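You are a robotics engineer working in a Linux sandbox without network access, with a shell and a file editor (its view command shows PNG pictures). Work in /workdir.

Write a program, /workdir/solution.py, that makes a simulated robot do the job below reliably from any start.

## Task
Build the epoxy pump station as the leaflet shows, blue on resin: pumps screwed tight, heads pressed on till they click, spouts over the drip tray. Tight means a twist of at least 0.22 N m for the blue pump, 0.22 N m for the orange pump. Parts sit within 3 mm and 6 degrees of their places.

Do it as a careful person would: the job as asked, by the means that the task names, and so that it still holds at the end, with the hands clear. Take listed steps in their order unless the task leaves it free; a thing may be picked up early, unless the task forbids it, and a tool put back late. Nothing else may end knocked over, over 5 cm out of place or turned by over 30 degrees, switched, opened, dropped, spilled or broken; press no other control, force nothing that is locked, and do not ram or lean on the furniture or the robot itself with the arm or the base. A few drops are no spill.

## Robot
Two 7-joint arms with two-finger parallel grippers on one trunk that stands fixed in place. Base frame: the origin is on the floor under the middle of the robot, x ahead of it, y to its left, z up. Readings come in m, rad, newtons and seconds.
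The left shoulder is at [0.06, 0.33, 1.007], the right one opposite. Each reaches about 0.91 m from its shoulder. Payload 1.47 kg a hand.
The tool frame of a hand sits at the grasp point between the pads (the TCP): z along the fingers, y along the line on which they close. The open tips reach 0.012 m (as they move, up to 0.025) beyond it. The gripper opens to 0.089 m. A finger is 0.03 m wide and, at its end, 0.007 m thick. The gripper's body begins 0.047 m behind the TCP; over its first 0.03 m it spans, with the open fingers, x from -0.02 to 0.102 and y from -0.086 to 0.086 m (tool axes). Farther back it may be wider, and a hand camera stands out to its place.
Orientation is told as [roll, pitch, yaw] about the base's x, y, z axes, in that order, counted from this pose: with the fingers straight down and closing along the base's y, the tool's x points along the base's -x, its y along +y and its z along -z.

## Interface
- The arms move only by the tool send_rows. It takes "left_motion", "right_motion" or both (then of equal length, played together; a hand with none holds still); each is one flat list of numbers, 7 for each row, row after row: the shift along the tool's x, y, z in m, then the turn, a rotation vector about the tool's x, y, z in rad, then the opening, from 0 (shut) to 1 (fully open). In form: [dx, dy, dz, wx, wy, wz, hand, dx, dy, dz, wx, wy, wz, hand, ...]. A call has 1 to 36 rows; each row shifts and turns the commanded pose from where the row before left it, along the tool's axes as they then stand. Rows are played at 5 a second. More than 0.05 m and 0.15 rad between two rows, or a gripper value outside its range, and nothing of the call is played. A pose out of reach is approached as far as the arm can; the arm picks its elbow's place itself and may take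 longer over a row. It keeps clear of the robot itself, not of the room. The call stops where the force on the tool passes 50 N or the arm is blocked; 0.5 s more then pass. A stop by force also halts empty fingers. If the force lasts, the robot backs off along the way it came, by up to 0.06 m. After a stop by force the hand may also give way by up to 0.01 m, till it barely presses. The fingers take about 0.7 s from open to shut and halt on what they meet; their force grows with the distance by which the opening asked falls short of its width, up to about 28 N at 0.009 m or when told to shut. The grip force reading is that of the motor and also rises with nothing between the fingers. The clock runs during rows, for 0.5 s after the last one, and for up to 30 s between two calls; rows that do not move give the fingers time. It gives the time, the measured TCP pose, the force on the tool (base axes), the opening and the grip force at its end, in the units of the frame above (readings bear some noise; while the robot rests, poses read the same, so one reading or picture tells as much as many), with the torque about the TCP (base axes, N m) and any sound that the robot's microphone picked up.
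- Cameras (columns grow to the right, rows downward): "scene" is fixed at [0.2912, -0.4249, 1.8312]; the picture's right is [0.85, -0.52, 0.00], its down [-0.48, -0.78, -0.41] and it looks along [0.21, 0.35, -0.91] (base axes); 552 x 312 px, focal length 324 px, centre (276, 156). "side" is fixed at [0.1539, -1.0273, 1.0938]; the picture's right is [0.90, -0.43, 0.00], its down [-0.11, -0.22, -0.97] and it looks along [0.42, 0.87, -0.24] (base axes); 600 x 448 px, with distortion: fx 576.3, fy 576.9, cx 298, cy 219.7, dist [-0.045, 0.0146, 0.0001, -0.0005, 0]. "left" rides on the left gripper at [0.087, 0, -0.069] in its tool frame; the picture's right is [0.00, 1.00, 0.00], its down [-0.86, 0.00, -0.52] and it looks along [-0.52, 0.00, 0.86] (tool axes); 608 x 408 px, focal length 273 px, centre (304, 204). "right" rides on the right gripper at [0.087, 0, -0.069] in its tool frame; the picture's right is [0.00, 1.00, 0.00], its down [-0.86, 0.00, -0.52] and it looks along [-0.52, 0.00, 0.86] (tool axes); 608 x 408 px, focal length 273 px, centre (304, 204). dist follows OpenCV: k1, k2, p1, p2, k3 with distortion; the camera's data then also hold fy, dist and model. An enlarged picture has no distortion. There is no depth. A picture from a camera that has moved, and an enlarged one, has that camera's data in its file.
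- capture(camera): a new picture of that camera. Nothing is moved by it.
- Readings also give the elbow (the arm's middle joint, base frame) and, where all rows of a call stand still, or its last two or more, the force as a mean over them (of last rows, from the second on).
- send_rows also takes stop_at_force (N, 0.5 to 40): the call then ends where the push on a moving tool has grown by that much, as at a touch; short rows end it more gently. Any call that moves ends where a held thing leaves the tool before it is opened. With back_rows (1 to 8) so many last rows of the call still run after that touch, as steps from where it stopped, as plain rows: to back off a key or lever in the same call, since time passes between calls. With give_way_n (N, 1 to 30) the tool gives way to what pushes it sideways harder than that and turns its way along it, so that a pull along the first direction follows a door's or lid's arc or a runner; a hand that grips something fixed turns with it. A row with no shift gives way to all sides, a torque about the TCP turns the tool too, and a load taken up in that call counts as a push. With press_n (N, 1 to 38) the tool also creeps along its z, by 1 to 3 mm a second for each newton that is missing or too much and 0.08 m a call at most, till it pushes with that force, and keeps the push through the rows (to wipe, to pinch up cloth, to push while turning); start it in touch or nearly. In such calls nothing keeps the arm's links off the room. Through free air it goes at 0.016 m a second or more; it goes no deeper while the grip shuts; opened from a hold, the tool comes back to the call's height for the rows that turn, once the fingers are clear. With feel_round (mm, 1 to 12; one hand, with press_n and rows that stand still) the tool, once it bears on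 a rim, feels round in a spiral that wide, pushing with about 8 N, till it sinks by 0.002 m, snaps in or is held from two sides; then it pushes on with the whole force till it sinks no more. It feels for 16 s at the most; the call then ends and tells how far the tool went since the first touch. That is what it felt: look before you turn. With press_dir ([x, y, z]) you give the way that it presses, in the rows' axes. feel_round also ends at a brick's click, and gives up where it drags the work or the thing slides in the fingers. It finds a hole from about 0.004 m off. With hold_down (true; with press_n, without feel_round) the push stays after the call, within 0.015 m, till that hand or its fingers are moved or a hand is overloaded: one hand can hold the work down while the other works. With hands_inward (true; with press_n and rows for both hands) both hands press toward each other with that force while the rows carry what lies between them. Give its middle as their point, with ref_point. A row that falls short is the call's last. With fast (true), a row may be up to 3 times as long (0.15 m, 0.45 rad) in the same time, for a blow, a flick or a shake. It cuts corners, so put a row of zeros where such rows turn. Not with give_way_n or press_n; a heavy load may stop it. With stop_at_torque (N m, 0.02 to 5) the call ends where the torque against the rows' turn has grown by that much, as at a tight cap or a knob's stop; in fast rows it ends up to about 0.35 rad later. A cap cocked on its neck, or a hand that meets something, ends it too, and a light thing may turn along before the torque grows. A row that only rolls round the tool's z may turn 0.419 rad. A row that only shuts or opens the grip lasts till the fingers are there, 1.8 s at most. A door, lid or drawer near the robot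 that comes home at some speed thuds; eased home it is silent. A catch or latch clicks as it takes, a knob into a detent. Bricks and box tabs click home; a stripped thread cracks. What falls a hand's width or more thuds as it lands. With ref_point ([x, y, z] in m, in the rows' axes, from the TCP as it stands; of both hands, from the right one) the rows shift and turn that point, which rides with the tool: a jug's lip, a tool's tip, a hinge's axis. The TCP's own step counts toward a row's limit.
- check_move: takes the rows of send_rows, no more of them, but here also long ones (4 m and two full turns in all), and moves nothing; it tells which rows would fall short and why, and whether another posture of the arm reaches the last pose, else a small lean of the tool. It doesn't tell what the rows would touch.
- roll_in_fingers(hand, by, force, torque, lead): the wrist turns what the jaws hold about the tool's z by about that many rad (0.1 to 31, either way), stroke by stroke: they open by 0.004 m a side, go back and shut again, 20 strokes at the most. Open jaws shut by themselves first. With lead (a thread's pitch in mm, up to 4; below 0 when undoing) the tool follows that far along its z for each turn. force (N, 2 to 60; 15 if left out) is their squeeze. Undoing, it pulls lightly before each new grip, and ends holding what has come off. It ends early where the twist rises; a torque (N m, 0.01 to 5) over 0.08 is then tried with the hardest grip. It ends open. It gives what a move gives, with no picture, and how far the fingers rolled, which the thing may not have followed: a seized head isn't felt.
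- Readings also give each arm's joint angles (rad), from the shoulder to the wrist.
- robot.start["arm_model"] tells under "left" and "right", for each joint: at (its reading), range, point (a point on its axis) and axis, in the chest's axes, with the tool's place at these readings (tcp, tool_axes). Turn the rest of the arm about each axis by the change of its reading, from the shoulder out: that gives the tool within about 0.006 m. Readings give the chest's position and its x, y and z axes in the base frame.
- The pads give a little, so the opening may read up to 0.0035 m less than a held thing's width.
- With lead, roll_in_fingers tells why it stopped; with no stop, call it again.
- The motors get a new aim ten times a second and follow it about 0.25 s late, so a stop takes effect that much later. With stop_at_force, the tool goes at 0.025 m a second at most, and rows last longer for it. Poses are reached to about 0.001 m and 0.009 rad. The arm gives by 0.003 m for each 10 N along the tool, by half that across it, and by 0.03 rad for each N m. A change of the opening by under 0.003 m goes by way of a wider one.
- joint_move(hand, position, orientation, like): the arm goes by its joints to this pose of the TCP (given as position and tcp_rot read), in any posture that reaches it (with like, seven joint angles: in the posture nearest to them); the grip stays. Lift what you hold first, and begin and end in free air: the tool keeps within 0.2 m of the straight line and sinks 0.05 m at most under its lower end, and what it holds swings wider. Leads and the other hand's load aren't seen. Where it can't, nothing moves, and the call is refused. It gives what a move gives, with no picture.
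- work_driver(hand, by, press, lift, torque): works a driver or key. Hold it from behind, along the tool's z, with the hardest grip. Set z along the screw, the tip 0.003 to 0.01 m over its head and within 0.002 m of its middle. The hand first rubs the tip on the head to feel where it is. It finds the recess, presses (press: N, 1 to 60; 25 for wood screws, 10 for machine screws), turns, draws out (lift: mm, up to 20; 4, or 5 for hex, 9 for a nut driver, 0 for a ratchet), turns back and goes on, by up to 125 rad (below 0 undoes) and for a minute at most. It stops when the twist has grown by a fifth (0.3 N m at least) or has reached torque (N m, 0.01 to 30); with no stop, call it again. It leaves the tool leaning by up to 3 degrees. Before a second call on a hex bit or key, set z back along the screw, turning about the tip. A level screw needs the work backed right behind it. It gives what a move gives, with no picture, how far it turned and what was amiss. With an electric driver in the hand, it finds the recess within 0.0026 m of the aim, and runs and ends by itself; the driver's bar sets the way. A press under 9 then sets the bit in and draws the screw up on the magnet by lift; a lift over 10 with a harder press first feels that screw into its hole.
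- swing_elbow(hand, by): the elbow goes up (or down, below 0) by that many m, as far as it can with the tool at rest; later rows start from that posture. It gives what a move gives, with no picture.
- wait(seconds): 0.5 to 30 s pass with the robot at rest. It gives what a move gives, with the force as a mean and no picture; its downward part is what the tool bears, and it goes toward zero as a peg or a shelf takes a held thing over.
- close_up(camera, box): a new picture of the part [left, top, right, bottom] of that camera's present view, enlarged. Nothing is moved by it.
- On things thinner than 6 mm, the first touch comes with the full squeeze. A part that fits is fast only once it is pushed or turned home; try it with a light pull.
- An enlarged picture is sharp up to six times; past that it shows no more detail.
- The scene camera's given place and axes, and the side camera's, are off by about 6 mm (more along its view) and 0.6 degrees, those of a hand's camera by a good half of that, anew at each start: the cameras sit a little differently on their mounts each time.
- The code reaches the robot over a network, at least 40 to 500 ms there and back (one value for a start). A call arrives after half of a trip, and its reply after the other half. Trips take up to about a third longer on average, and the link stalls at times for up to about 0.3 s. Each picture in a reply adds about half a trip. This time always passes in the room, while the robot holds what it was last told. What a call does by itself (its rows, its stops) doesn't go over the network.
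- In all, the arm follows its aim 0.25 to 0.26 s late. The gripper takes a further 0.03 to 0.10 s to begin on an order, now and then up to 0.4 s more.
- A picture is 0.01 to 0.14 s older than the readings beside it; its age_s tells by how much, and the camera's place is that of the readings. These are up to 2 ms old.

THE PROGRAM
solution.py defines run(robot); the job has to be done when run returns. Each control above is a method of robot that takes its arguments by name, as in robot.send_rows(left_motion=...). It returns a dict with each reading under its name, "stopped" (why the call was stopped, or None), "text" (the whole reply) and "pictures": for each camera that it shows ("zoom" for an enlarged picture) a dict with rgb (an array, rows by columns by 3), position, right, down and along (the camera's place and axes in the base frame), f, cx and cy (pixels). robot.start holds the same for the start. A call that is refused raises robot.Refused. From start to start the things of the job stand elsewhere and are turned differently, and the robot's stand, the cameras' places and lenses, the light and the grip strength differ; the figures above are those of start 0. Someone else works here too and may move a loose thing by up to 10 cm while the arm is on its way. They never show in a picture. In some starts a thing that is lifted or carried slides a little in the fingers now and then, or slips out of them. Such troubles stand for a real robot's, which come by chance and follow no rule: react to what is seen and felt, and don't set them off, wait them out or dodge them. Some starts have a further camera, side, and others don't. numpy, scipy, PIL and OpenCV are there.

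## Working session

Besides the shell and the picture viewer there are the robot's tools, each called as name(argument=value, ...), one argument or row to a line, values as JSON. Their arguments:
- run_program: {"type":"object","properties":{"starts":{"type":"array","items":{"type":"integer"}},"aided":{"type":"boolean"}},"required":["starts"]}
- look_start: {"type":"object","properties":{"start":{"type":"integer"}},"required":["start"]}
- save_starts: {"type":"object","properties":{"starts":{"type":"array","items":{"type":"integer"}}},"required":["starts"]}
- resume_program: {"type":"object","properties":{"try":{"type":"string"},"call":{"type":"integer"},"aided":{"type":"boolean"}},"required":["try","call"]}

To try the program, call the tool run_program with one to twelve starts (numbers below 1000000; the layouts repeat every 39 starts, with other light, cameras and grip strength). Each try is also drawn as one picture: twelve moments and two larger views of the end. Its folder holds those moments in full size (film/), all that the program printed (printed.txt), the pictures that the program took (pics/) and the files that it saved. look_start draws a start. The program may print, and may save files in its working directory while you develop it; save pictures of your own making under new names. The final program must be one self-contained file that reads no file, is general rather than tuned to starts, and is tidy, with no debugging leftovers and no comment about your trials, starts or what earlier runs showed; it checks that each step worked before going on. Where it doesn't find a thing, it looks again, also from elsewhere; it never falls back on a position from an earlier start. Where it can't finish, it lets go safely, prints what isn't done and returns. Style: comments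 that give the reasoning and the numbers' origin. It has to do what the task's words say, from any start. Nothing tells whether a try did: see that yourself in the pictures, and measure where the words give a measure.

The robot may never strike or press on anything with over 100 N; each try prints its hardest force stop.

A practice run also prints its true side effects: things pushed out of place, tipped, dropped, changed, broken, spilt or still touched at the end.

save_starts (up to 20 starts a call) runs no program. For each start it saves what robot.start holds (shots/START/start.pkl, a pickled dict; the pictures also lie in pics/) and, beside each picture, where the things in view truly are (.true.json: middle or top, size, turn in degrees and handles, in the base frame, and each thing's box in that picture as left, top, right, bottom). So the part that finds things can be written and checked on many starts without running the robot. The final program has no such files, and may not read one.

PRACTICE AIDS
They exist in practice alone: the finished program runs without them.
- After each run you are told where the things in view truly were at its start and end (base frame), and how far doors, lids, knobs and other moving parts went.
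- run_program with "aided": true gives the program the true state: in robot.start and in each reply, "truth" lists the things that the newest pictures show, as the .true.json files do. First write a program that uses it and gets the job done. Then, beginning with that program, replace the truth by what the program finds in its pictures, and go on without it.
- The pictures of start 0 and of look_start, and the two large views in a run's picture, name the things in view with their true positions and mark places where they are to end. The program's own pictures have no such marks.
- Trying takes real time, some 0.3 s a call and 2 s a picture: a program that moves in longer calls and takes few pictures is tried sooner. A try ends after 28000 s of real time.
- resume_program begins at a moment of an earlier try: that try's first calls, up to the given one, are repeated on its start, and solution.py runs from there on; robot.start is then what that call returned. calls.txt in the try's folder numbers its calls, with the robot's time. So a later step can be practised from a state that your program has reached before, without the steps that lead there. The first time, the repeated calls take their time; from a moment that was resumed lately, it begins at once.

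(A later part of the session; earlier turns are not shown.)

```bash
cd /workdir && cat src/h_hands.py src/i_job.py
```

```text
# ---------------------------------------------------------------------------
# Taking a part and bringing it somewhere
# ---------------------------------------------------------------------------

DETOUR = 3.0  # the cost of one more carry, which is one more chance to lose a part


@dataclass
class Plan:
    cost: float
    part: Part = None
    arm: Arm = None
    grip: Grip = None
    grasp: np.ndarray = None  # the tool's pose in the part's frame
    start: np.ndarray = None  # the likeness of the part's pose to which the grasp applies
    goal: np.ndarray = None

    def __lt__(self, other):
        return self.cost < other.cost


class Hands(Bench):
    def __init__(self, robot):
        super().__init__(robot)
        self.carry = None  # the plan last begun
        self.shunned = []  # tool poses with which a carry went wrong

    def puttings(self, arm, part, grip, goal, poses, terrain):
        """For each grasp and way of arrival, the cost of putting the part on the goal."""
        ends, costs = arrivals(part, goal)
        rise = 0.03
        if not replace(part, pose=goal).fallen:
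            ends, rise = shifted(ends, UP * grip.drop), rise + HANDLING[part.kind].entry - grip.drop
        return costs + rate(arm, ends[None] @ poses[:, None], (grip.release, grip.width), terrain, rise)

    def plans(self, part, goals, terrain):
        """For each goal, the best way to bring the part there in one grasp."""
        grips = HANDLING[part.kind].grips
        starts, takings = likenesses(part, part.pose), []
        for arm, grip in itertools.product(self.arms, grips[1:] if part.fallen else grips[:1]):
            poses, costs = grasps(grip, tuple(part.pieces))
            tools = starts[None] @ poses[:, None]
            costs = costs[:, None] + rate(arm, tools, (grip.opening, grip.width), terrain, 0.07)
            for side, tool in self.shunned:
                costs += 2 * (side == arm.side) * (np.abs(tools - tool)[..., :3, :] < (0.1, 0.1, 0.1, 0.02)).all((-1, -2))
            usable = np.isfinite(costs.min(1))
            if usable.any():
                takings.append((arm, grip, poses[usable], costs[usable].min(1), starts[costs[usable].argmin(1)]))
        for goal in goals:
            best = Plan(np.inf)
            for arm, grip, poses, costs, chosen in takings:
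                totals = costs + self.puttings(arm, part, grip, goal, poses, terrain).min(1)
                k = np.argmin(totals)
                best = min(best, Plan(totals[k], part, arm, grip, poses[k], chosen[k], goal))
            yield best

    def free_spots(self, part, fallen, count, shun=()):
        """Poses for setting the part down for a moment; first those that are near, roomy and in both arms' reach."""
        terrain, spots = self.terrain(part), []
        for rest in rests(part, fallen):
            rest = shifted(rest, -replace(part, pose=rest).middle * [1, 1, 0])
            radius = np.linalg.norm(apply(rest, part.corners)[:, :2], axis=1).max() + 0.012
            level = terrain.around(radius) - cv2.erode(terrain.heights, disc(radius)) < 0.001
            cells = np.argwhere(level & (terrain.heights < BENCH + 0.006) & (cv2.erode(self.floor, disc(0.02)) > 0))
            places = np.c_[MAP_CORNER + CELL * cells, terrain.heights[tuple(cells.T)] - BENCH]
            costs = np.max([np.linalg.norm((places - arm.shoulder)[:, :2], axis=1) for arm in self.arms], axis=0)
            costs += 2 * terrain.around(radius + 0.04)[tuple(cells.T)] + np.linalg.norm((places - part.middle)[:, :2], axis=1) / 2
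            for place in shun:
                costs[np.linalg.norm((places - place)[:, :2], axis=1) < radius + 0.12] = np.inf
            for rank in range(count):
                if np.isfinite(costs).any():
                    place = places[np.argmin(costs)]
                    costs[np.linalg.norm(places - place, axis=1) < 0.07] = np.inf
                    span = 2 * np.pi / (1 if fallen else HANDLING[part.kind].symmetry)
                    spots += [(rank, frame(place, UP * yaw) @ rest) for yaw in np.arange(0, span, np.pi / 4)]
        return [pose for _, pose in sorted(spots, key=lambda entry: entry[0])]

    def plan(self, part, goals):
        """The next carry: the part to one of the goals, or to where it can be taken better, or a neighbour aside."""
        terrain = self.terrain(part)
        best = min(self.plans(part, goals, terrain), default=Plan(np.inf))
        fair = 2 * DETOUR + 8 * bool(part.fallen)  # standing a part up always takes a leaning hand
        if best.cost < fair:
            return best
        for other in self.others(part, self.stand, *self.mounted, *self.tubes.values()):
            if min(np.linalg.norm(other.middle[:2] - place[:2, 3]) for place in (part.pose, *goals[:1])) < 0.17:
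                freed = min(self.plans(part, goals, self.terrain(part, other)), default=Plan(np.inf))
                if freed.cost + DETOUR < best.cost:
                    spots = self.free_spots(other, other.fallen, 6, [part.middle, self.stand.middle])
                    aside = min(self.plans(other, spots, self.terrain(other)), default=Plan(np.inf))
                    best = min(best, replace(aside, cost=aside.cost / 2 + DETOUR + freed.cost))
        spots = self.free_spots(part, part.fallen, 8) if part.fallen or part.kind != "tube" else []
        for tried, plan in enumerate(self.plans(part, spots, terrain)):
            if best.cost < fair + tried / 4:
                break
            if plan.cost + DETOUR < best.cost:
                onward = min(self.plans(replace(part, pose=plan.goal), goals[:24], terrain), default=Plan(np.inf))
                best = min(best, replace(plan, cost=plan.cost + DETOUR + onward.cost))
        if not np.isfinite(best.cost):
            raise Trouble(f"no hand can bring the {part} to its place")
        return best

    def reach(self, plan):
        """Bring the fingers round the part, measuring it anew on the way.  False if it has moved meanwhile."""
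        arm, part, grip, self.carry = plan.arm, plan.part, plan.grip, plan
        self.use(arm)
        arm.set_fingers(grip.opening)
        part.pose, tool, views = plan.start, plan.start @ plan.grasp, []
        over = part.placed[:, 2].max() + 0.008 - apply(tool, hand_shape(grip.opening)[0].corners)[:, 2].min()
        self.travel(arm, shifted(tool, UP * max(0.07, over + 0.025)))
        for _ in range(2):
            views.append(arm.look(part.placed))
            self.confirm(part, views, STANDING if tilt_of(plan.start) < 0.03 else ANY_WAY, 0.008)
            if np.linalg.norm(part.pose[:3, 3] - plan.start[:3, 3]) > 0.008:
                return False
            # The tool shifts and turns along with the part, but keeps its tilt.
            change, pads = part.pose @ np.linalg.inv(plan.start), apply(tool, [UP * tip_reach(grip.width)])
            grasp = frame(apply(change, pads)[0], UP * yaw_of(change)) @ shifted(tool, -pads[0])
            arm.settle(shifted(grasp, UP * over))
        if arm.feel_down(grasp, gently=0) and arm.pose[2, 3] > grasp[2, 3] + 0.003:
            arm.move(shifted(grasp, UP * (over + 0.02)))
            raise Missing(part, "or something beside it is in the way of the fingers")
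        arm.settle(grasp)
        return True

    def shut(self, arm, part):
        grip = self.carry.grip
        arm.set_fingers(0)
        if abs(arm.gap - grip.width) > 0.003:
            self.let_go(arm, part)
            raise Missing(part, "was not gripped as planned")
        arm.held, arm.held_gap, arm.hold = part, arm.gap, np.linalg.inv(arm.pose) @ part.pose
        arm.hold[1, 3] -= apply(arm.hold @ grip.axis, [UP * (grip.tips[0] + 0.01)])[0, 1]  # the fingers centre it

    def check_hold(self, arm, view=None):
        """Measure the part in the fingers.  It can slide down and swing about the closing line."""
        part = arm.held
        view = view or arm.look(part.placed)
        closing = arm.pose[:3, 1]
        pivot = part.pose[:3, 3] - apply(arm.pose, [UP * (tip_reach(arm.gap) - 0.008)])[0]
        freedom = np.c_[loose(0.0005, 0.0003, 0.0003, 0.004, 0, 0.004, axes=arm.pose), loose(0, 0, 0.003, 0, 0, 0),
                        0.02 * np.r_[np.cross(closing, pivot), closing]]
        pose, shown = fit(part, [view], self.others(part), freedom, 0.003)
        for slide in (0.004, 0.009, 0.015) if shown < 0.55 else ():
            other, more = fit(part, [view], self.others(part), freedom * 3, 0.006, shifted(part.pose, -UP * slide))
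            if more > shown + 0.08:
                pose, shown = other, more
        if shown > 0.25:
            part.pose, arm.hold = pose, np.linalg.inv(arm.pose) @ pose

    def let_go(self, arm, part):
        """Open the fingers, draw them back along themselves, and rise clear of the part."""
        arm.held = None
        arm.set_fingers(self.carry.grip.release)
        back = arm.pose @ frame(-UP * 0.02)
        tips = apply(back, hand_shape(self.carry.grip.release)[0].corners)[:, 2].min()
        above = shifted(back, UP * max(part.placed[:, 2].max() + 0.025 - tips, 0.005))
        arm.play(arm.line(arm.pose, back, 0.01) + arm.line(back, above, 0.015), still=1)

    def arrival(self, arm, goal):
        """The best pose in which to put the held part on the goal."""
        part = arm.held
        costs, = self.puttings(arm, part, self.carry.grip, goal, np.linalg.inv(arm.hold)[None], self.terrain(part))
        if not np.isfinite(costs.min()):
            raise Trouble(f"the {part} can't be brought there as it is held")
        return arrivals(part, goal)[0][np.argmin(costs)]

    def set_down(self, arm, pose):
        part = arm.held
        self.travel(arm, shifted(pose @ np.linalg.inv(arm.hold), UP * (HANDLING[part.kind].lift + 0.005)))
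        self.check_hold(arm)
        arm.feel_down(shifted(pose @ np.linalg.inv(arm.hold), -UP * 0.003), 3, 0.012)
        self.let_go(arm, part)

    def fetch(self, part, goal):
        """Get the part into a hand that can bring it to the goal.  A fallen part is first stood up on the bench."""
        for _ in range(8):
            plan = self.plan(part, self.free_spots(part, part.fallen - 1, 8) if part.fallen and part.kind != "tube" else [goal])
            if self.reach(plan):
                arm = plan.arm
                plan.start = plan.part.pose
                self.shut(arm, plan.part)
                arm.move(shifted(arm.pose, UP * HANDLING[plan.part.kind].lift), 0.01)
                self.check_hold(arm)
                if plan.goal is goal:
                    return arm
                self.set_down(arm, self.arrival(arm, plan.goal))
                plan.part.pose = plan.goal
        raise Trouble(f"the {part} did not get into a suitable grasp")


# ---------------------------------------------------------------------------
# The job, in the leaflet's order
# ---------------------------------------------------------------------------

TIGHT = 0.35  # N m: five times the reading's noise of 0.025 above the 0.22 asked for
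PRESS = 20  # N: twice the force at which a head's catch takes
ANGLE = np.pi / 32  # a stroke on a pump's collar is planned in such steps


def about(pose, axis, angle):
    """The pose swung clockwise, seen from above, round an upright line."""
    return frame(axis, -UP * angle) @ shifted(pose, -axis)


class Job(Hands):
    def off_seat(self, part):
        """How far the part is from its seat: sideways and upward in m, and turned in rad."""
        seat = self.seat(part)
        turn = tilt_of(part.pose)
        if HANDLING[part.kind].symmetry < 24:
            turn = min(np.linalg.norm(turn_of(np.linalg.inv(pose) @ part.pose)) for pose in likenesses(part, seat))
        return np.linalg.norm(part.pose[:2, 3] - seat[:2, 3]), part.pose[2, 3] - seat[2, 3], turn

    def seated(self, part, above=0.0):
        """Within the 3 mm and 6 degrees asked for, less what the measuring may be off."""
        aside, up, turn = self.off_seat(part)
        return aside < 0.0027 and -0.003 < up < above + 0.0025 and turn < 0.08

    def insert(self, arm):
        """Bring the held part over its seat, line the two up by sight, and lower it until it bears."""
        part, below = arm.held, self.beneath(arm.held)
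        bears = THREAD if part.kind == "pump" else self.carry.grip.drop
        entry = HANDLING[part.kind].entry + THREAD * (part.kind == "pump")
        turn = np.linalg.inv(self.seat(part)) @ self.arrival(arm, self.seat(part))
        # A head meets its catch 8.5 mm up, and is pressed on from there; the top of the stem is higher.
        enough = 0.009 if part.kind == "head" else bears + 0.0022

        def tool(height):
            return shifted(self.seat(part) @ turn @ np.linalg.inv(arm.hold), UP * height)

        self.travel(arm, tool(entry + 0.03))
        for _ in range(3):
            for height in (entry + 0.012, entry + 0.004):
                top = below.placed[below.placed[:, 2] > below.placed[:, 2].max() - 0.045]
                view = arm.look(np.vstack([top, part.placed]))
                self.check_hold(arm, view)
                self.confirm(below, [view], FLAT if below is self.stand else MOUNTED)
                arm.settle(tool(height))
            for feel in (False, True, True):
                if feel:  # the play is under 1 mm in places, which is less than the arm's scatter
                    arm.push_down([], 10, still=2, feel_round=4)
                if arm.pose[2, 3] > tool(bears)[2, 3]:
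                    arm.feel_down(tool(bears - 0.003), 8, 0.012)
                if arm.pose[2, 3] < tool(enough)[2, 3]:
                    return
            arm.move(tool(entry + 0.02), 0.01)
        raise Trouble(f"the {part} does not go in")

    def put(self, part):
        """Carry the part to its seat and see where it ends up.  A head is pressed on; True if it clicks."""
        arm = self.fetch(part, self.seat(part))
        snaps = arm.snaps
        self.insert(arm)
        if part.kind == "head" and arm.snaps == snaps:
            # The arm and the pads give way by some 8 mm under that force.
            arm.feel_down(shifted(arm.pose, -UP * (self.off_seat(part)[1] + 0.012)), PRESS, 0.03)
        self.let_go(arm, part)
        part.pose = shifted(self.seat(part), UP * THREAD * (part.kind == "pump"))
        if arm.snaps > snaps and part.kind == "head":
            return True
        self.confirm(part, [arm.look(part.placed)], JUST_PUT)
        return False

    def stroke_plan(self, pump):
        """The grasp from which the longest and easiest clockwise stroke is open, and that stroke's angle."""
        grip = HANDLING["pump"].grips[0]
        poses, costs = grasps(grip, tuple(pump.pieces))
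        starts = np.array([frame(self.seat(pump)[:3, 3], -UP * ANGLE * k) for k in range(64)])
        choices = []
        for arm in self.arms:
            ratings = rate(arm, starts[None] @ poses[:, None], (grip.opening, grip.width), self.terrain(pump), 0.02)
            ahead = np.array([np.roll(ratings, -k, 1) for k in range(33)])  # half a turn at most
            free = np.cumprod(np.isfinite(ahead), 0)
            steps = free.sum(0) - 1
            # Each new grip costs as much as 40 steps in a fair posture.
            totals = costs[:, None] + (np.where(free, ahead, 0).sum(0) + 40) / np.maximum(steps, 1e-6) + (arm is not self.busy) / 2
            k, first = np.unravel_index(np.argmin(totals), totals.shape)
            start = frame(pump.pose[:3, 3], -UP * ANGLE * first)
            choices.append((Plan(totals[k, first], pump, arm, grip, poses[k], start), ANGLE * steps[k, first]))
        plan, stroke = min(choices, key=lambda choice: choice[0].cost)
        if stroke < 0.3:
            raise Trouble(f"no hand has room to turn the {pump}")
        return plan, stroke

    def screw(self, pump):
        """Turn the pump down its thread, stroke by stroke and pressing lightly, until it is tight."""
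        plan, stroke = self.stroke_plan(pump)
        arm, heading = plan.arm, tool_angles(plan.start @ plan.grasp)[0]

        def turned():
            return (heading - tool_angles(arm.pose)[0] + 0.5) % (2 * np.pi) - 0.5

        if not self.reach(plan):
            raise Missing(pump, "has moved")
        for _ in range(int(32 / stroke) + 4):  # the thread is 20 rad long, and it takes up to a turn to catch
            axis = pump.pose[:3, 3]
            self.shut(arm, pump)
            arm.held = None  # it can't fall from here
            # The stop comes 0.25 s late, so the last 2 mm are turned slowly.
            step = 0.06 if self.off_seat(pump)[1] < 0.0025 else 0.13
            poses = [about(arm.pose, axis, angle) for angle in np.arange(stroke, 0, -step)[::-1]]
            if arm.push_down(poses, 4, stop_at_torque=0.15) and self.tighten(arm, axis, stroke - turned()):
                self.let_go(arm, pump)
                return
            pump.pose = shifted(pump.pose, -UP * min(0.003 * turned() / (2 * np.pi), max(self.off_seat(pump)[1], 0)))
            arm.set_fingers(plan.grip.opening)
            arm.play([about(arm.pose, axis, -angle) for angle in np.arange(turned(), 0, -0.13)[::-1]], still=1)
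            pose, shown = fit(pump, [arm.look(pump.placed)], self.others(pump), loose(0.001, 0.001, 0.001, 0, 0, 0))
            if shown > CONVINCING["pump"]:
                pump.pose = pose
            arm.settle(shifted(plan.start, pump.pose[:3, 3] - plan.start[:3, 3]) @ plan.grasp)
        self.let_go(arm, pump)
        raise Trouble(f"the {pump} does not get tight")

    def tighten(self, arm, axis, room):
        """Small steps, each with a reading at rest.  True once the twist has been reached.

        The pump keeps the highest twist that it was given.  The reading dips whenever the pads slide over a
        facet of the collar, until they catch the next edge; a facet takes 0.4 rad.
        """
        highest = 0
        for step in range(min(int(room / 0.04), 25)):
            arm.play([about(arm.pose, axis, 0.04)], still=2)
            twist = arm.reading("wrist_torque") + np.cross(arm.pose[:3, 3] - axis, arm.reading("wrist_force"))
            highest = max(highest, twist[2])
            if highest > TIGHT:
                return True
            if step > 3 and highest < 0.1:
                break
        return False

    def mount(self, part):
        for _ in range(4):
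            if part.pose is None or part in self.lost:
                raise Trouble(f"the {part} was not found")
            if part.kind == "pump" and self.seated(part, THREAD):
                self.screw(part)
                part.pose = self.seat(part)
                self.confirm(part, [self.busy.look(part.placed)], JUST_PUT)
                if self.seated(part):
                    return
                raise Trouble(f"the {part} has jammed above its seat")
            if part.kind != "head" and self.seated(part):
                return
            if self.put(part):
                self.confirm(part, [self.busy.look(part.placed)], JUST_PUT)
                return
        raise Trouble(f"the {part} does not stay in its place")

    def put_back(self):
        """Whatever is still in a hand goes back to where it came from."""
        if self.busy and self.busy.held:
            self.set_down(self.busy, self.carry.start)

    def attempt(self, part):
        """Mount the part.  After any trouble, look again and start the step anew.  True if it is done."""
        unsure = not self.calibrated
        for _ in range(8):
            try:
                self.put_back()
                for lost in [] if unsure else self.lost[::-1]:
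                    self.search(lost)
                if unsure:
                    self.take_stock()
                    unsure = False
                self.mount(part)
                self.mounted.append(part)
                return True
            except Missing as trouble:
                print(f"Looking again: {trouble}.")
                missing = self.stand if trouble.part in self.mounted else trouble.part
                self.lost += [missing] * (missing not in self.lost)
            except Trouble as trouble:
                print(f"Taking stock again: {trouble}.")
                unsure = True
            if self.carry:
                self.shunned.append((self.carry.arm.side, self.carry.start @ self.carry.grasp))
        return False

    def steps(self):
        return [self.tray, *self.bottles.values(), *self.tubes.values(), *self.pumps.values(), *self.heads.values()]

    def inspect(self):
        """Look at the finished station from several sides.  Returns the parts that aren't in their places."""
        views = self.close_views(self.arm_for(self.stand.middle), self.with_riders().placed, 1.14)
        wrong = []
        for part in (self.stand, *(part for part in self.mounted if part.kind != "tube")):  # the tubes are hidden
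            pose, shown = fit(part, views, self.others(part), FLAT if part is self.stand else JUST_PUT)
            self.place(part, pose)
            if part is not self.stand and (shown < 0.7 * CONVINCING[part.kind] or not self.seated(part)):
                wrong.append(part)
        return wrong

    def build(self):
        done = all(self.attempt(part) for part in self.steps())
        undone = [part for part in self.steps() if part not in self.mounted]
        try:
            self.put_back()
            if done:
                undone = self.inspect()
            self.park(self.busy)
        except Trouble as trouble:
            print(f"While clearing the hands: {trouble}.")
        print(f"Not done: {', '.join(map(str, undone))}." if undone else "The pump station is built.")


def run(robot):
    Job(robot).build()
```

```bash
cd /workdir && cat src/d_vision.py src/e_search.py
```

```text
# ---------------------------------------------------------------------------
# Seeing: pictures of the hand cameras, and fitting a shape's outline to their edges
# ---------------------------------------------------------------------------

def ramp(values, zero, one):
    return np.clip((values - zero) / (one - zero), 0, 1)


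def bench_colour(rgb):
    """The bench is the largest bright thing in any picture from above, so it serves as white."""
    pixels = rgb[::4, ::4].reshape(-1, 3).astype(np.float32)
    low, high = np.percentile(pixels.sum(1), [75, 95])
    return np.median(pixels[(pixels.sum(1) >= low) & (pixels.sum(1) <= high)], axis=0)


class View:
    def __init__(self, picture, arm):
        self.arm = arm
        self.given = frame(picture["position"])
        self.given[:3, :3] = np.c_[picture["right"], picture["down"], picture["along"]]
        self.focal, self.centre = picture["f"], np.array([picture["cx"], picture["cy"]]) - 0.5
        self.rgb = picture["rgb"]
        if arm.white is None:
            arm.white = bench_colour(self.rgb)
        balanced = self.rgb / arm.white
        self.light = balanced.mean(-1)
        self.warmth = balanced[..., 0] - balanced[..., 2]
        self.hand = arm.pose, hand_shape(arm.gap)[:4]  # only the fingers reach into the picture

    def camera(self, mount=None):
        mount = self.arm.mount if mount is None else mount
        return self.given @ frame(mount[:3], mount[3:])

    def project(self, points, mount=None):
        local = apply(np.linalg.inv(self.camera(mount)), points)
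        return self.centre + self.focal * local[..., :2] / np.maximum(local[..., 2:], 1e-3)

    def first_met(self, pixels, solids):
        camera = self.camera()
        rays = np.c_[(pixels - self.centre) / self.focal, np.ones(len(pixels))] @ camera[:3, :3].T
        return cast(camera[:3, 3], rays, solids + [self.hand])[1]

    def inside(self, pixels, margin=2):
        return np.all((pixels > margin) & (pixels < np.array(self.light.shape[::-1]) - 1 - margin), axis=-1)

    def clear_of_fingers(self):
        clear = np.ones(self.light.shape, np.float32)
        for piece in self.hand[1]:
            pixels = self.project(apply(self.hand[0], piece.corners)).clip(-4000, 4000)
            cv2.fillConvexPoly(clear, cv2.convexHull(pixels.astype(np.int32)), 0)
        return cv2.erode(clear, np.ones((9, 9)), borderValue=0)

    def busy(self):
        """How fast the light changes at each pixel."""
        image = np.log(self.light + 0.15)
        return np.hypot(cv2.Sobel(image, -1, 1, 0), cv2.Sobel(image, -1, 0, 1)) / 8

    def homography(self, height):
        """From a point (x, y) of the level plane at this height to its pixel."""
        lens = np.array([[self.focal, 0, self.centre[0]], [0, self.focal, self.centre[1]], [0, 0, 1]])
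        return lens @ np.linalg.inv(self.camera())[:3] @ [[1, 0, 0], [0, 1, 0], [0, 0, height], [0, 0, 1]]

    def colours(self):
        """How blue and how orange each pixel is, from 0 to 1.  Brass and red lie close to orange in hue."""
        red, green, blue = cv2.split(cv2.GaussianBlur(self.rgb / self.arm.white, (0, 0), 0.6))
        warm = (red - blue) / (red + green + blue + 0.1)
        hue = (green - (red + blue) / 2) / np.maximum(np.abs(red - blue), 1e-3)
        return {"blue": ramp(-warm, 0.07, 0.2) * ramp(hue, -0.45, -0.3) * ramp(hue, 0.2, 0.1),
                "orange": ramp(warm, 0.07, 0.2) * ramp(hue, -0.36, -0.26) * ramp(hue, 0.03, -0.02)}

    def outline(self, part, pose, others):
        """Points on the part where an edge should show, the outward normals in the picture, and their colours."""
        points, normals, owners = [], [], []
        for piece in (piece for piece in part.pieces if piece.colour):
            placed = apply(pose, piece.corners)
            pixels = self.project(placed)
            ring = cv2.convexHull(pixels.astype(np.float32), returnPoints=False).ravel()
            sides = np.roll(pixels[ring], -1, 0) - pixels[ring]
            ends = np.r_[0, np.cumsum(np.linalg.norm(sides, axis=1))]
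            at = np.linspace(0, ends[-1], int(np.clip(ends[-1] / 5, 8, 120)), endpoint=False) + 1e-3
            side = np.clip(np.searchsorted(ends, at) - 1, 0, len(ring) - 1)
            share = ((at - ends[side]) / np.diff(ends)[side])[:, None]
            points.append((1 - share) * piece.corners[ring[side]] + share * piece.corners[np.roll(ring, -1)[side]])
            normals.append(unit(sides[side] @ [[0, -1], [1, 0]]))
            owners += [piece] * len(at)
        points, normals, owners = np.vstack(points), np.vstack(normals), np.array(owners)
        pixels = self.project(apply(pose, points))
        solids = [(pose, part.pieces)] + [(other.pose, other.pieces) for other in others]
        keep = self.inside(pixels) & (self.first_met(pixels - 0.4 * normals, solids) == owners)
        colours = np.array([piece.colour for piece in owners])
        for away in (0.6, 2.5):  # no edge shows against the same colour, and none is trusted beside a finger
            beyond = self.first_met(pixels + away * normals, solids)
            keep &= [not piece or (piece.colour != colour and piece not in self.hand[1])
                     for piece, colour in zip(beyond, colours)]
        return points[keep], normals[keep], colours[keep]

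    def edges(self, pixels, normals, colours, reach, scale):
        """Along each normal, the offset (px) of the best edge within reach, and its clearness from 0 to 1."""
        reach = max(2.0, reach * scale)
        step_blur, line_blur = 2 * max(1.0, 0.0003 * scale), 2 * max(1.0, 0.0007 * scale)  # in half pixels
        steps = np.arange(-np.ceil(reach + 2 * line_blur), np.ceil(reach + 2 * line_blur) + 0.1, 0.5)
        along = (normals @ [[0, 1], [-1, 0]])[:, None]
        light, warmth = 0, 0
        for aside in (-1.5, 0, 1.5):
            grid = (pixels[:, None] + steps[:, None] * normals[:, None] + aside * along).astype(np.float32)
            light += cv2.remap(self.light, grid, None, cv2.INTER_LINEAR, borderMode=cv2.BORDER_REPLICATE) / 3
            warmth += cv2.remap(self.warmth, grid, None, cv2.INTER_LINEAR, borderMode=cv2.BORDER_REPLICATE) / 3
        rise, warming, bulge = (ndimage.gaussian_filter1d(profile, blur, axis=1, order=order) * blur**order
                                for profile, blur, order in
                                ((light, step_blur, 1), (warmth, step_blur, 1), (light, line_blur, 2)))
        colours = colours[:, None]
        response = np.select([colours == "blue", colours == "orange", colours == "dark", colours == "line"],
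                             [warming, -warming, rise, -bulge], np.abs(rise))
        peak = (response >= np.roll(response, 1, 1)) & (response >= np.roll(response, -1, 1)) & (abs(steps) <= reach)
        best = np.argmax(np.where(peak, response * (1 - 0.7 * (steps / reach) ** 2), -1), axis=1).clip(1, len(steps) - 2)
        before, top, after = (response[np.arange(len(best)), best + k] for k in (-1, 0, 1))
        offset = steps[best] + 0.25 * (after - before) / np.maximum(2 * top - before - after, 1e-6)
        return offset, ramp(top, 0.005, 0.02) * peak.any(1)


def loose(*spreads, axes=np.eye(4)):
    """Freedom to shift along and turn about the given axes, by about so much each."""
    return (np.kron(np.eye(2), axes[:3, :3]) * spreads)[:, np.array(spreads) > 0]


def fit(part, views, others, freedom, reach=0.004, guess=None, arm=None):
    """Lay the part's outline on the edges of the views.  Returns the pose and the share of outline confirmed.

    freedom holds as columns the twists (shift, turn; base axes) by which the part may be off, each about as
    large as it is likely to be.  With an arm, the seat of that arm's camera is fitted too.
    """
    guess = part.pose if guess is None else guess
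    count = freedom.shape[1]
    mount_spread = np.repeat([0.004, 0.008], 3)  # the maker's tolerance
    state = np.r_[np.zeros(count), arm.mount / mount_spread if arm else []]

    def pose_at(state):
        twist = freedom @ state[:count]
        return shifted(frame(turn=twist[3:]) @ shifted(guess, -guess[:3, 3]), guess[:3, 3] + twist[:3])

    def misses(state):
        pose, mount = pose_at(state), state[count:] * mount_spread if arm else None
        return np.concatenate([np.sum((view.project(apply(pose, points), mount) - targets) * normals, 1) / unit_px
                               for view, points, normals, targets, unit_px in matches])

    for scope in (reach, reach * 0.6, 0.0015, 0.001):
        matches, clearness = [], []
        pose = pose_at(state)
        for view in views:
            points, normals, colours = view.outline(part, pose, others)
            if len(points):
                placed = apply(pose, points)
                scale = view.focal / np.linalg.norm(placed.mean(0) - view.given[:3, 3])  # px per m
                pixels = view.project(placed)
                offsets, clear = view.edges(pixels, normals, colours, scope, scale)
                matches.append((view, points, normals, pixels + offsets[:, None] * normals,
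                                max(0.5, max(0.0003, scope / 5) * scale)))
                clearness.append(clear)
        if not matches:
            return guess, 0.0
        clearness = np.concatenate(clearness)
        for _ in range(4):  # Gauss-Newton; neighbouring points err alike, hence the small weights
            miss = misses(state)
            slopes = np.array([(misses(state + 1e-3 * step) - miss) / 1e-3 for step in np.eye(len(state))])
            weights = 0.2 * clearness / (1 + (miss / 1.5) ** 2) ** 2
            state = state - np.linalg.solve(slopes * weights @ slopes.T + np.eye(len(state)), slopes @ (weights * miss) + state)
        if arm:
            arm.mount = state[count:] * mount_spread
    return pose_at(state), float(np.sum(clearness * (np.abs(misses(state)) < 2)) / (len(clearness) + 10))


# ---------------------------------------------------------------------------
# Searching: the views are laid over each other on level planes, where only what truly lies
# at that height adds up, and compared with each shape's look from above.
# ---------------------------------------------------------------------------

CELL = 0.002
LEVEL = 0.006  # spacing of the planes: half of it shifts a slanting view by under one cell
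WORK_AREA = np.array([[0.16, -0.74], [0.98, 0.70]])
BLUE, ORANGE, DARK, EDGE_COS, EDGE_SIN = range(5)


class Overhead:
    def __init__(self, views, area=WORK_AREA):
        self.views, self.corner = views, area[0]
        self.shape = tuple(np.ceil((area[1] - area[0]) / CELL).astype(int))
        self.layers, self.sources = {}, []
        for view in views:
            colours = view.colours()
            light = view.light / np.percentile(view.light, 85)
            self.sources.append(cv2.merge([colours["blue"], colours["orange"], light.astype(np.float32),
                                           view.clear_of_fingers()]))

    def layer(self, level):
        """Blueness, orangeness, darkness and edge direction (as the double angle) over one plane."""
        if level not in self.layers:
            height = BENCH + level * LEVEL
            total, weights = np.zeros((5, *self.shape), np.float32), np.full(self.shape, 0.1, np.float32)
            x, y = (self.corner[k] + CELL * np.arange(self.shape[k], dtype=np.float32) for k in (0, 1))
            cells = np.array([[0, CELL, self.corner[0]], [CELL, 0, self.corner[1]], [0, 0, 1]])
            for view, source in zip(self.views, self.sources):
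                blue, orange, light, seen = cv2.split(cv2.warpPerspective(
                    source, view.homography(height) @ cells, self.shape[::-1], flags=cv2.INTER_LINEAR | cv2.WARP_INVERSE_MAP))
                eye = view.given[:3, 3] - UP * height
                slant = ((x[:, None] - eye[0]) ** 2 + (y - eye[1]) ** 2) / eye[2] ** 2
                weight = (seen / (1 + slant) ** 4).astype(np.float32)  # slanting views see less and err more
                along_x, along_y = (cv2.Sobel(np.log(light + 0.15), -1, 1 - k, k) / 8 for k in (1, 0))
                strength = along_x**2 + along_y**2 + 0.03**2
                total += weight * np.array([blue, orange, 1.5 * (1 - np.minimum(light, 1)),
                                            (along_x**2 - along_y**2) / strength, 2 * along_x * along_y / strength])
                weights += weight
            self.layers[level] = total / weights
        return self.layers[level]

    def matches(self, part, rest, yaws, count):
        """The best places for the part resting in one way, as (score, pose), the best first."""
        places, levels, channels, weights = pattern(part, rest)
        half = int(np.linalg.norm(places, axis=1).max() / CELL) + 2
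        best, best_yaw = np.full(self.shape, -1, np.float32), np.zeros(self.shape)
        for yaw in yaws:
            turned = weights * np.exp(2j * yaw * (channels == EDGE_COS))
            cells = np.round(places @ frame(turn=UP * yaw)[:2, :2].T / CELL).astype(int) + half
            score = 0
            for level, channel in set(zip(levels, channels)):
                chosen = (levels == level) & (channels == channel)
                if np.abs(weights[chosen]).sum() < 0.02:
                    continue
                kernel = np.zeros((2 * half + 1, 2 * half + 1), np.complex64)
                np.add.at(kernel, tuple(cells[chosen].T), turned[chosen])
                score += cv2.filter2D(self.layer(level)[channel], -1, kernel.real, borderType=cv2.BORDER_CONSTANT)
                if channel == EDGE_COS:
                    score += cv2.filter2D(self.layer(level)[EDGE_SIN], -1, kernel.imag, borderType=cv2.BORDER_CONSTANT)
            best_yaw[score > best] = yaw
            best = np.maximum(best, score)
        peaks = np.argwhere(best == ndimage.maximum_filter(best, 15))
        peaks = peaks[np.argsort(-best[tuple(peaks.T)])[:count]]
        return [(float(best[i, j]), frame((*(self.corner + CELL * np.array([i, j])), 0), UP * best_yaw[i, j]) @ rest)
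                for i, j in peaks]


def from_above(pose, pieces, lower, shape, cell):
    """Heights of the top surface (minus infinity beside it) and the pieces there, over a grid."""
    grid = lower + cell * np.indices(shape).reshape(2, -1).T
    distance, met = cast(np.c_[grid, np.full(len(grid), 2.0)], np.tile(-UP, (len(grid), 1)), [(pose, pieces)])
    return (2.0 - distance).reshape(shape), met.reshape(shape)


def pattern(part, rest):
    """The part's look from above, as weights on places, levels and channels; a perfect match scores about 1."""
    corners = apply(rest, part.corners)[:, :2]
    lower, cell = corners.min(0) - 0.0063, CELL / 2
    heights, met = from_above(rest, part.pieces, lower, ((corners.max(0) + 0.007 - lower) / cell).astype(int), cell)
    heights = np.maximum(heights, BENCH)
    colours = np.array([[piece.colour if piece else None for piece in row] for row in met])
    terms = []
    for colour, channel, sign in (("blue", BLUE, 1), ("orange", ORANGE, 1), ("dark", DARK, 1), ("white", DARK, -1)):
        inside = colours == colour
        # A large white face is no lighter than the bench, and a sliver isn't resolved.
        if ndimage.binary_erosion(inside).any() and not (colour == "white" and inside.sum() > 300):
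            distance, nearest = ndimage.distance_transform_edt(~inside, return_indices=True)
            around = (distance > 1) & (distance < 5)
            terms.append((inside | around, np.maximum(heights, heights[tuple(nearest)]), channel,
                          sign * (inside / inside.sum() - around / around.sum())))
    relief = heights - 0.01 * (colours == "dark") * (heights > BENCH + 0.1)  # the mouth is a hole
    brink = relief - ndimage.minimum_filter(relief, 3) > 0.004
    slope_x, slope_y = (ndimage.gaussian_filter(relief, 1.5, order) for order in ((1, 0), (0, 1)))
    terms.append((brink, heights, EDGE_COS, np.exp(2j * np.arctan2(slope_y, slope_x)) / brink.sum()))
    return (np.vstack([lower + cell * np.argwhere(mask) for mask, *_ in terms]),
            np.concatenate([np.round((tops[mask] - BENCH) / LEVEL).astype(int) for mask, tops, *_ in terms]),
            np.concatenate([np.full(mask.sum(), channel) for mask, _, channel, _ in terms]),
            np.concatenate([weights[mask] for mask, *_, weights in terms]) / len(terms))


def stereo_points(middle, neighbours):
    """Points in space on the edges and print that three views from nearby places all show."""
    def mean(image):
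        return cv2.blur(image, (5, 5))

    def texture(view):  # at half size, which is fine enough for keeping clear of things
        image = cv2.pyrDown(np.log(view.light + 0.15))
        return image - cv2.GaussianBlur(image, (0, 0), 1.5)

    own, half = texture(middle), np.diag([0.5, 0.5, 1])
    sources = [cv2.merge([texture(view), view.clear_of_fingers()[::2, ::2]]) for view in neighbours]
    own_power = mean(own**2)
    camera = middle.camera()
    eye = camera[2, 3]
    heights = eye - 1 / np.linspace(1 / (eye - BENCH + 0.02), 1 / (eye - BENCH - 0.29), 200)  # a third of a pixel apart
    likeness = np.zeros((len(heights), *own.shape), np.float32)
    for alike, height in zip(likeness, heights):
        back = np.linalg.inv(half @ middle.homography(height))
        for view, source in zip(neighbours, sources):
            other, seen = cv2.split(cv2.warpPerspective(source, half @ view.homography(height) @ back, own.shape[::-1],
                                                        flags=cv2.INTER_LINEAR | cv2.WARP_INVERSE_MAP))
            alike += seen * mean(own * other) / (own_power + mean(other**2) + 2e-5)  # 0.5 where the two are equal
    best, top = likeness.argmax(0), likeness.max(0)
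    likeness[np.abs(np.arange(len(heights))[:, None, None] - best) <= 5] = 0
    sure = (top > 0.72) & (top > likeness.max(0) + 0.08)
    sure &= (middle.busy()[::2, ::2] > 0.03) & (middle.clear_of_fingers()[::2, ::2] > 0)
    rows, columns = np.nonzero(sure)
    rays = np.c_[(2 * np.c_[columns, rows] - middle.centre) / middle.focal, np.ones(len(rows))] @ camera[:3, :3].T
    return camera[:3, 3] + rays * ((heights[best[sure]] - eye) / rays[:, 2])[:, None]


def relief_points(stations):
    """What stands on the bench, as points.  Each station is three views."""
    points = np.vstack([stereo_points(middle, (first, last)) for first, middle, last in stations])
    points = points[points[:, 2] > BENCH + 0.008]
    # A false match hangs in the air, where other views see plain bench through it, and mostly lies alone.
    seen, confirmed = 0, 0
    for view in itertools.chain(*stations):
        pixels = view.project(points)
        place = tuple(np.where(view.inside(pixels)[:, None], pixels, 0).round().astype(int).T[::-1])
        visible = view.clear_of_fingers()[place]
        seen += visible
        confirmed += visible * (cv2.dilate(view.busy(), np.ones((3, 3)))[place] > 0.015)
    points = points[confirmed >= 0.85 * seen]
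    return points[cKDTree(points).query_ball_point(points, 0.012, return_length=True) >= 8]


def leaflet_pose(points):
    """The leaflet's sloping face is too high and too far to be seen whole, so it is laid through what is seen."""
    points = points[(points[:, 2] > BENCH + 0.025) & (np.abs(points[:, 1]) < 0.5)]
    best = []
    for yaw in np.radians(np.arange(-30, 30, 0.5)):
        local = points @ frame(turn=UP * yaw)[:3, :3]
        feet = local[:, 0] - LEAFLET_SLANT * (local[:, 2] - BENCH)
        counts, edges = np.histogram(feet, np.arange(0.3, 1.2, 0.002))
        foot = edges[np.argmax(np.convolve(counts, np.ones(3), "same"))] + 0.001
        across = local[np.abs(feet - foot) < 0.003, 1]
        best.append((len(across), yaw, foot, across))
    count, yaw, foot, across = max(best, key=lambda entry: entry[0])
    if count < 200:
        return None
    starts = np.sort(across)
    first = np.argmax(np.searchsorted(starts, starts + 0.42) - np.arange(count))
    middle = np.percentile(across[(across >= starts[first]) & (across <= starts[first] + 0.42)], [1, 99]).mean()
    return frame(turn=UP * yaw) @ frame((foot, middle, BENCH))
```

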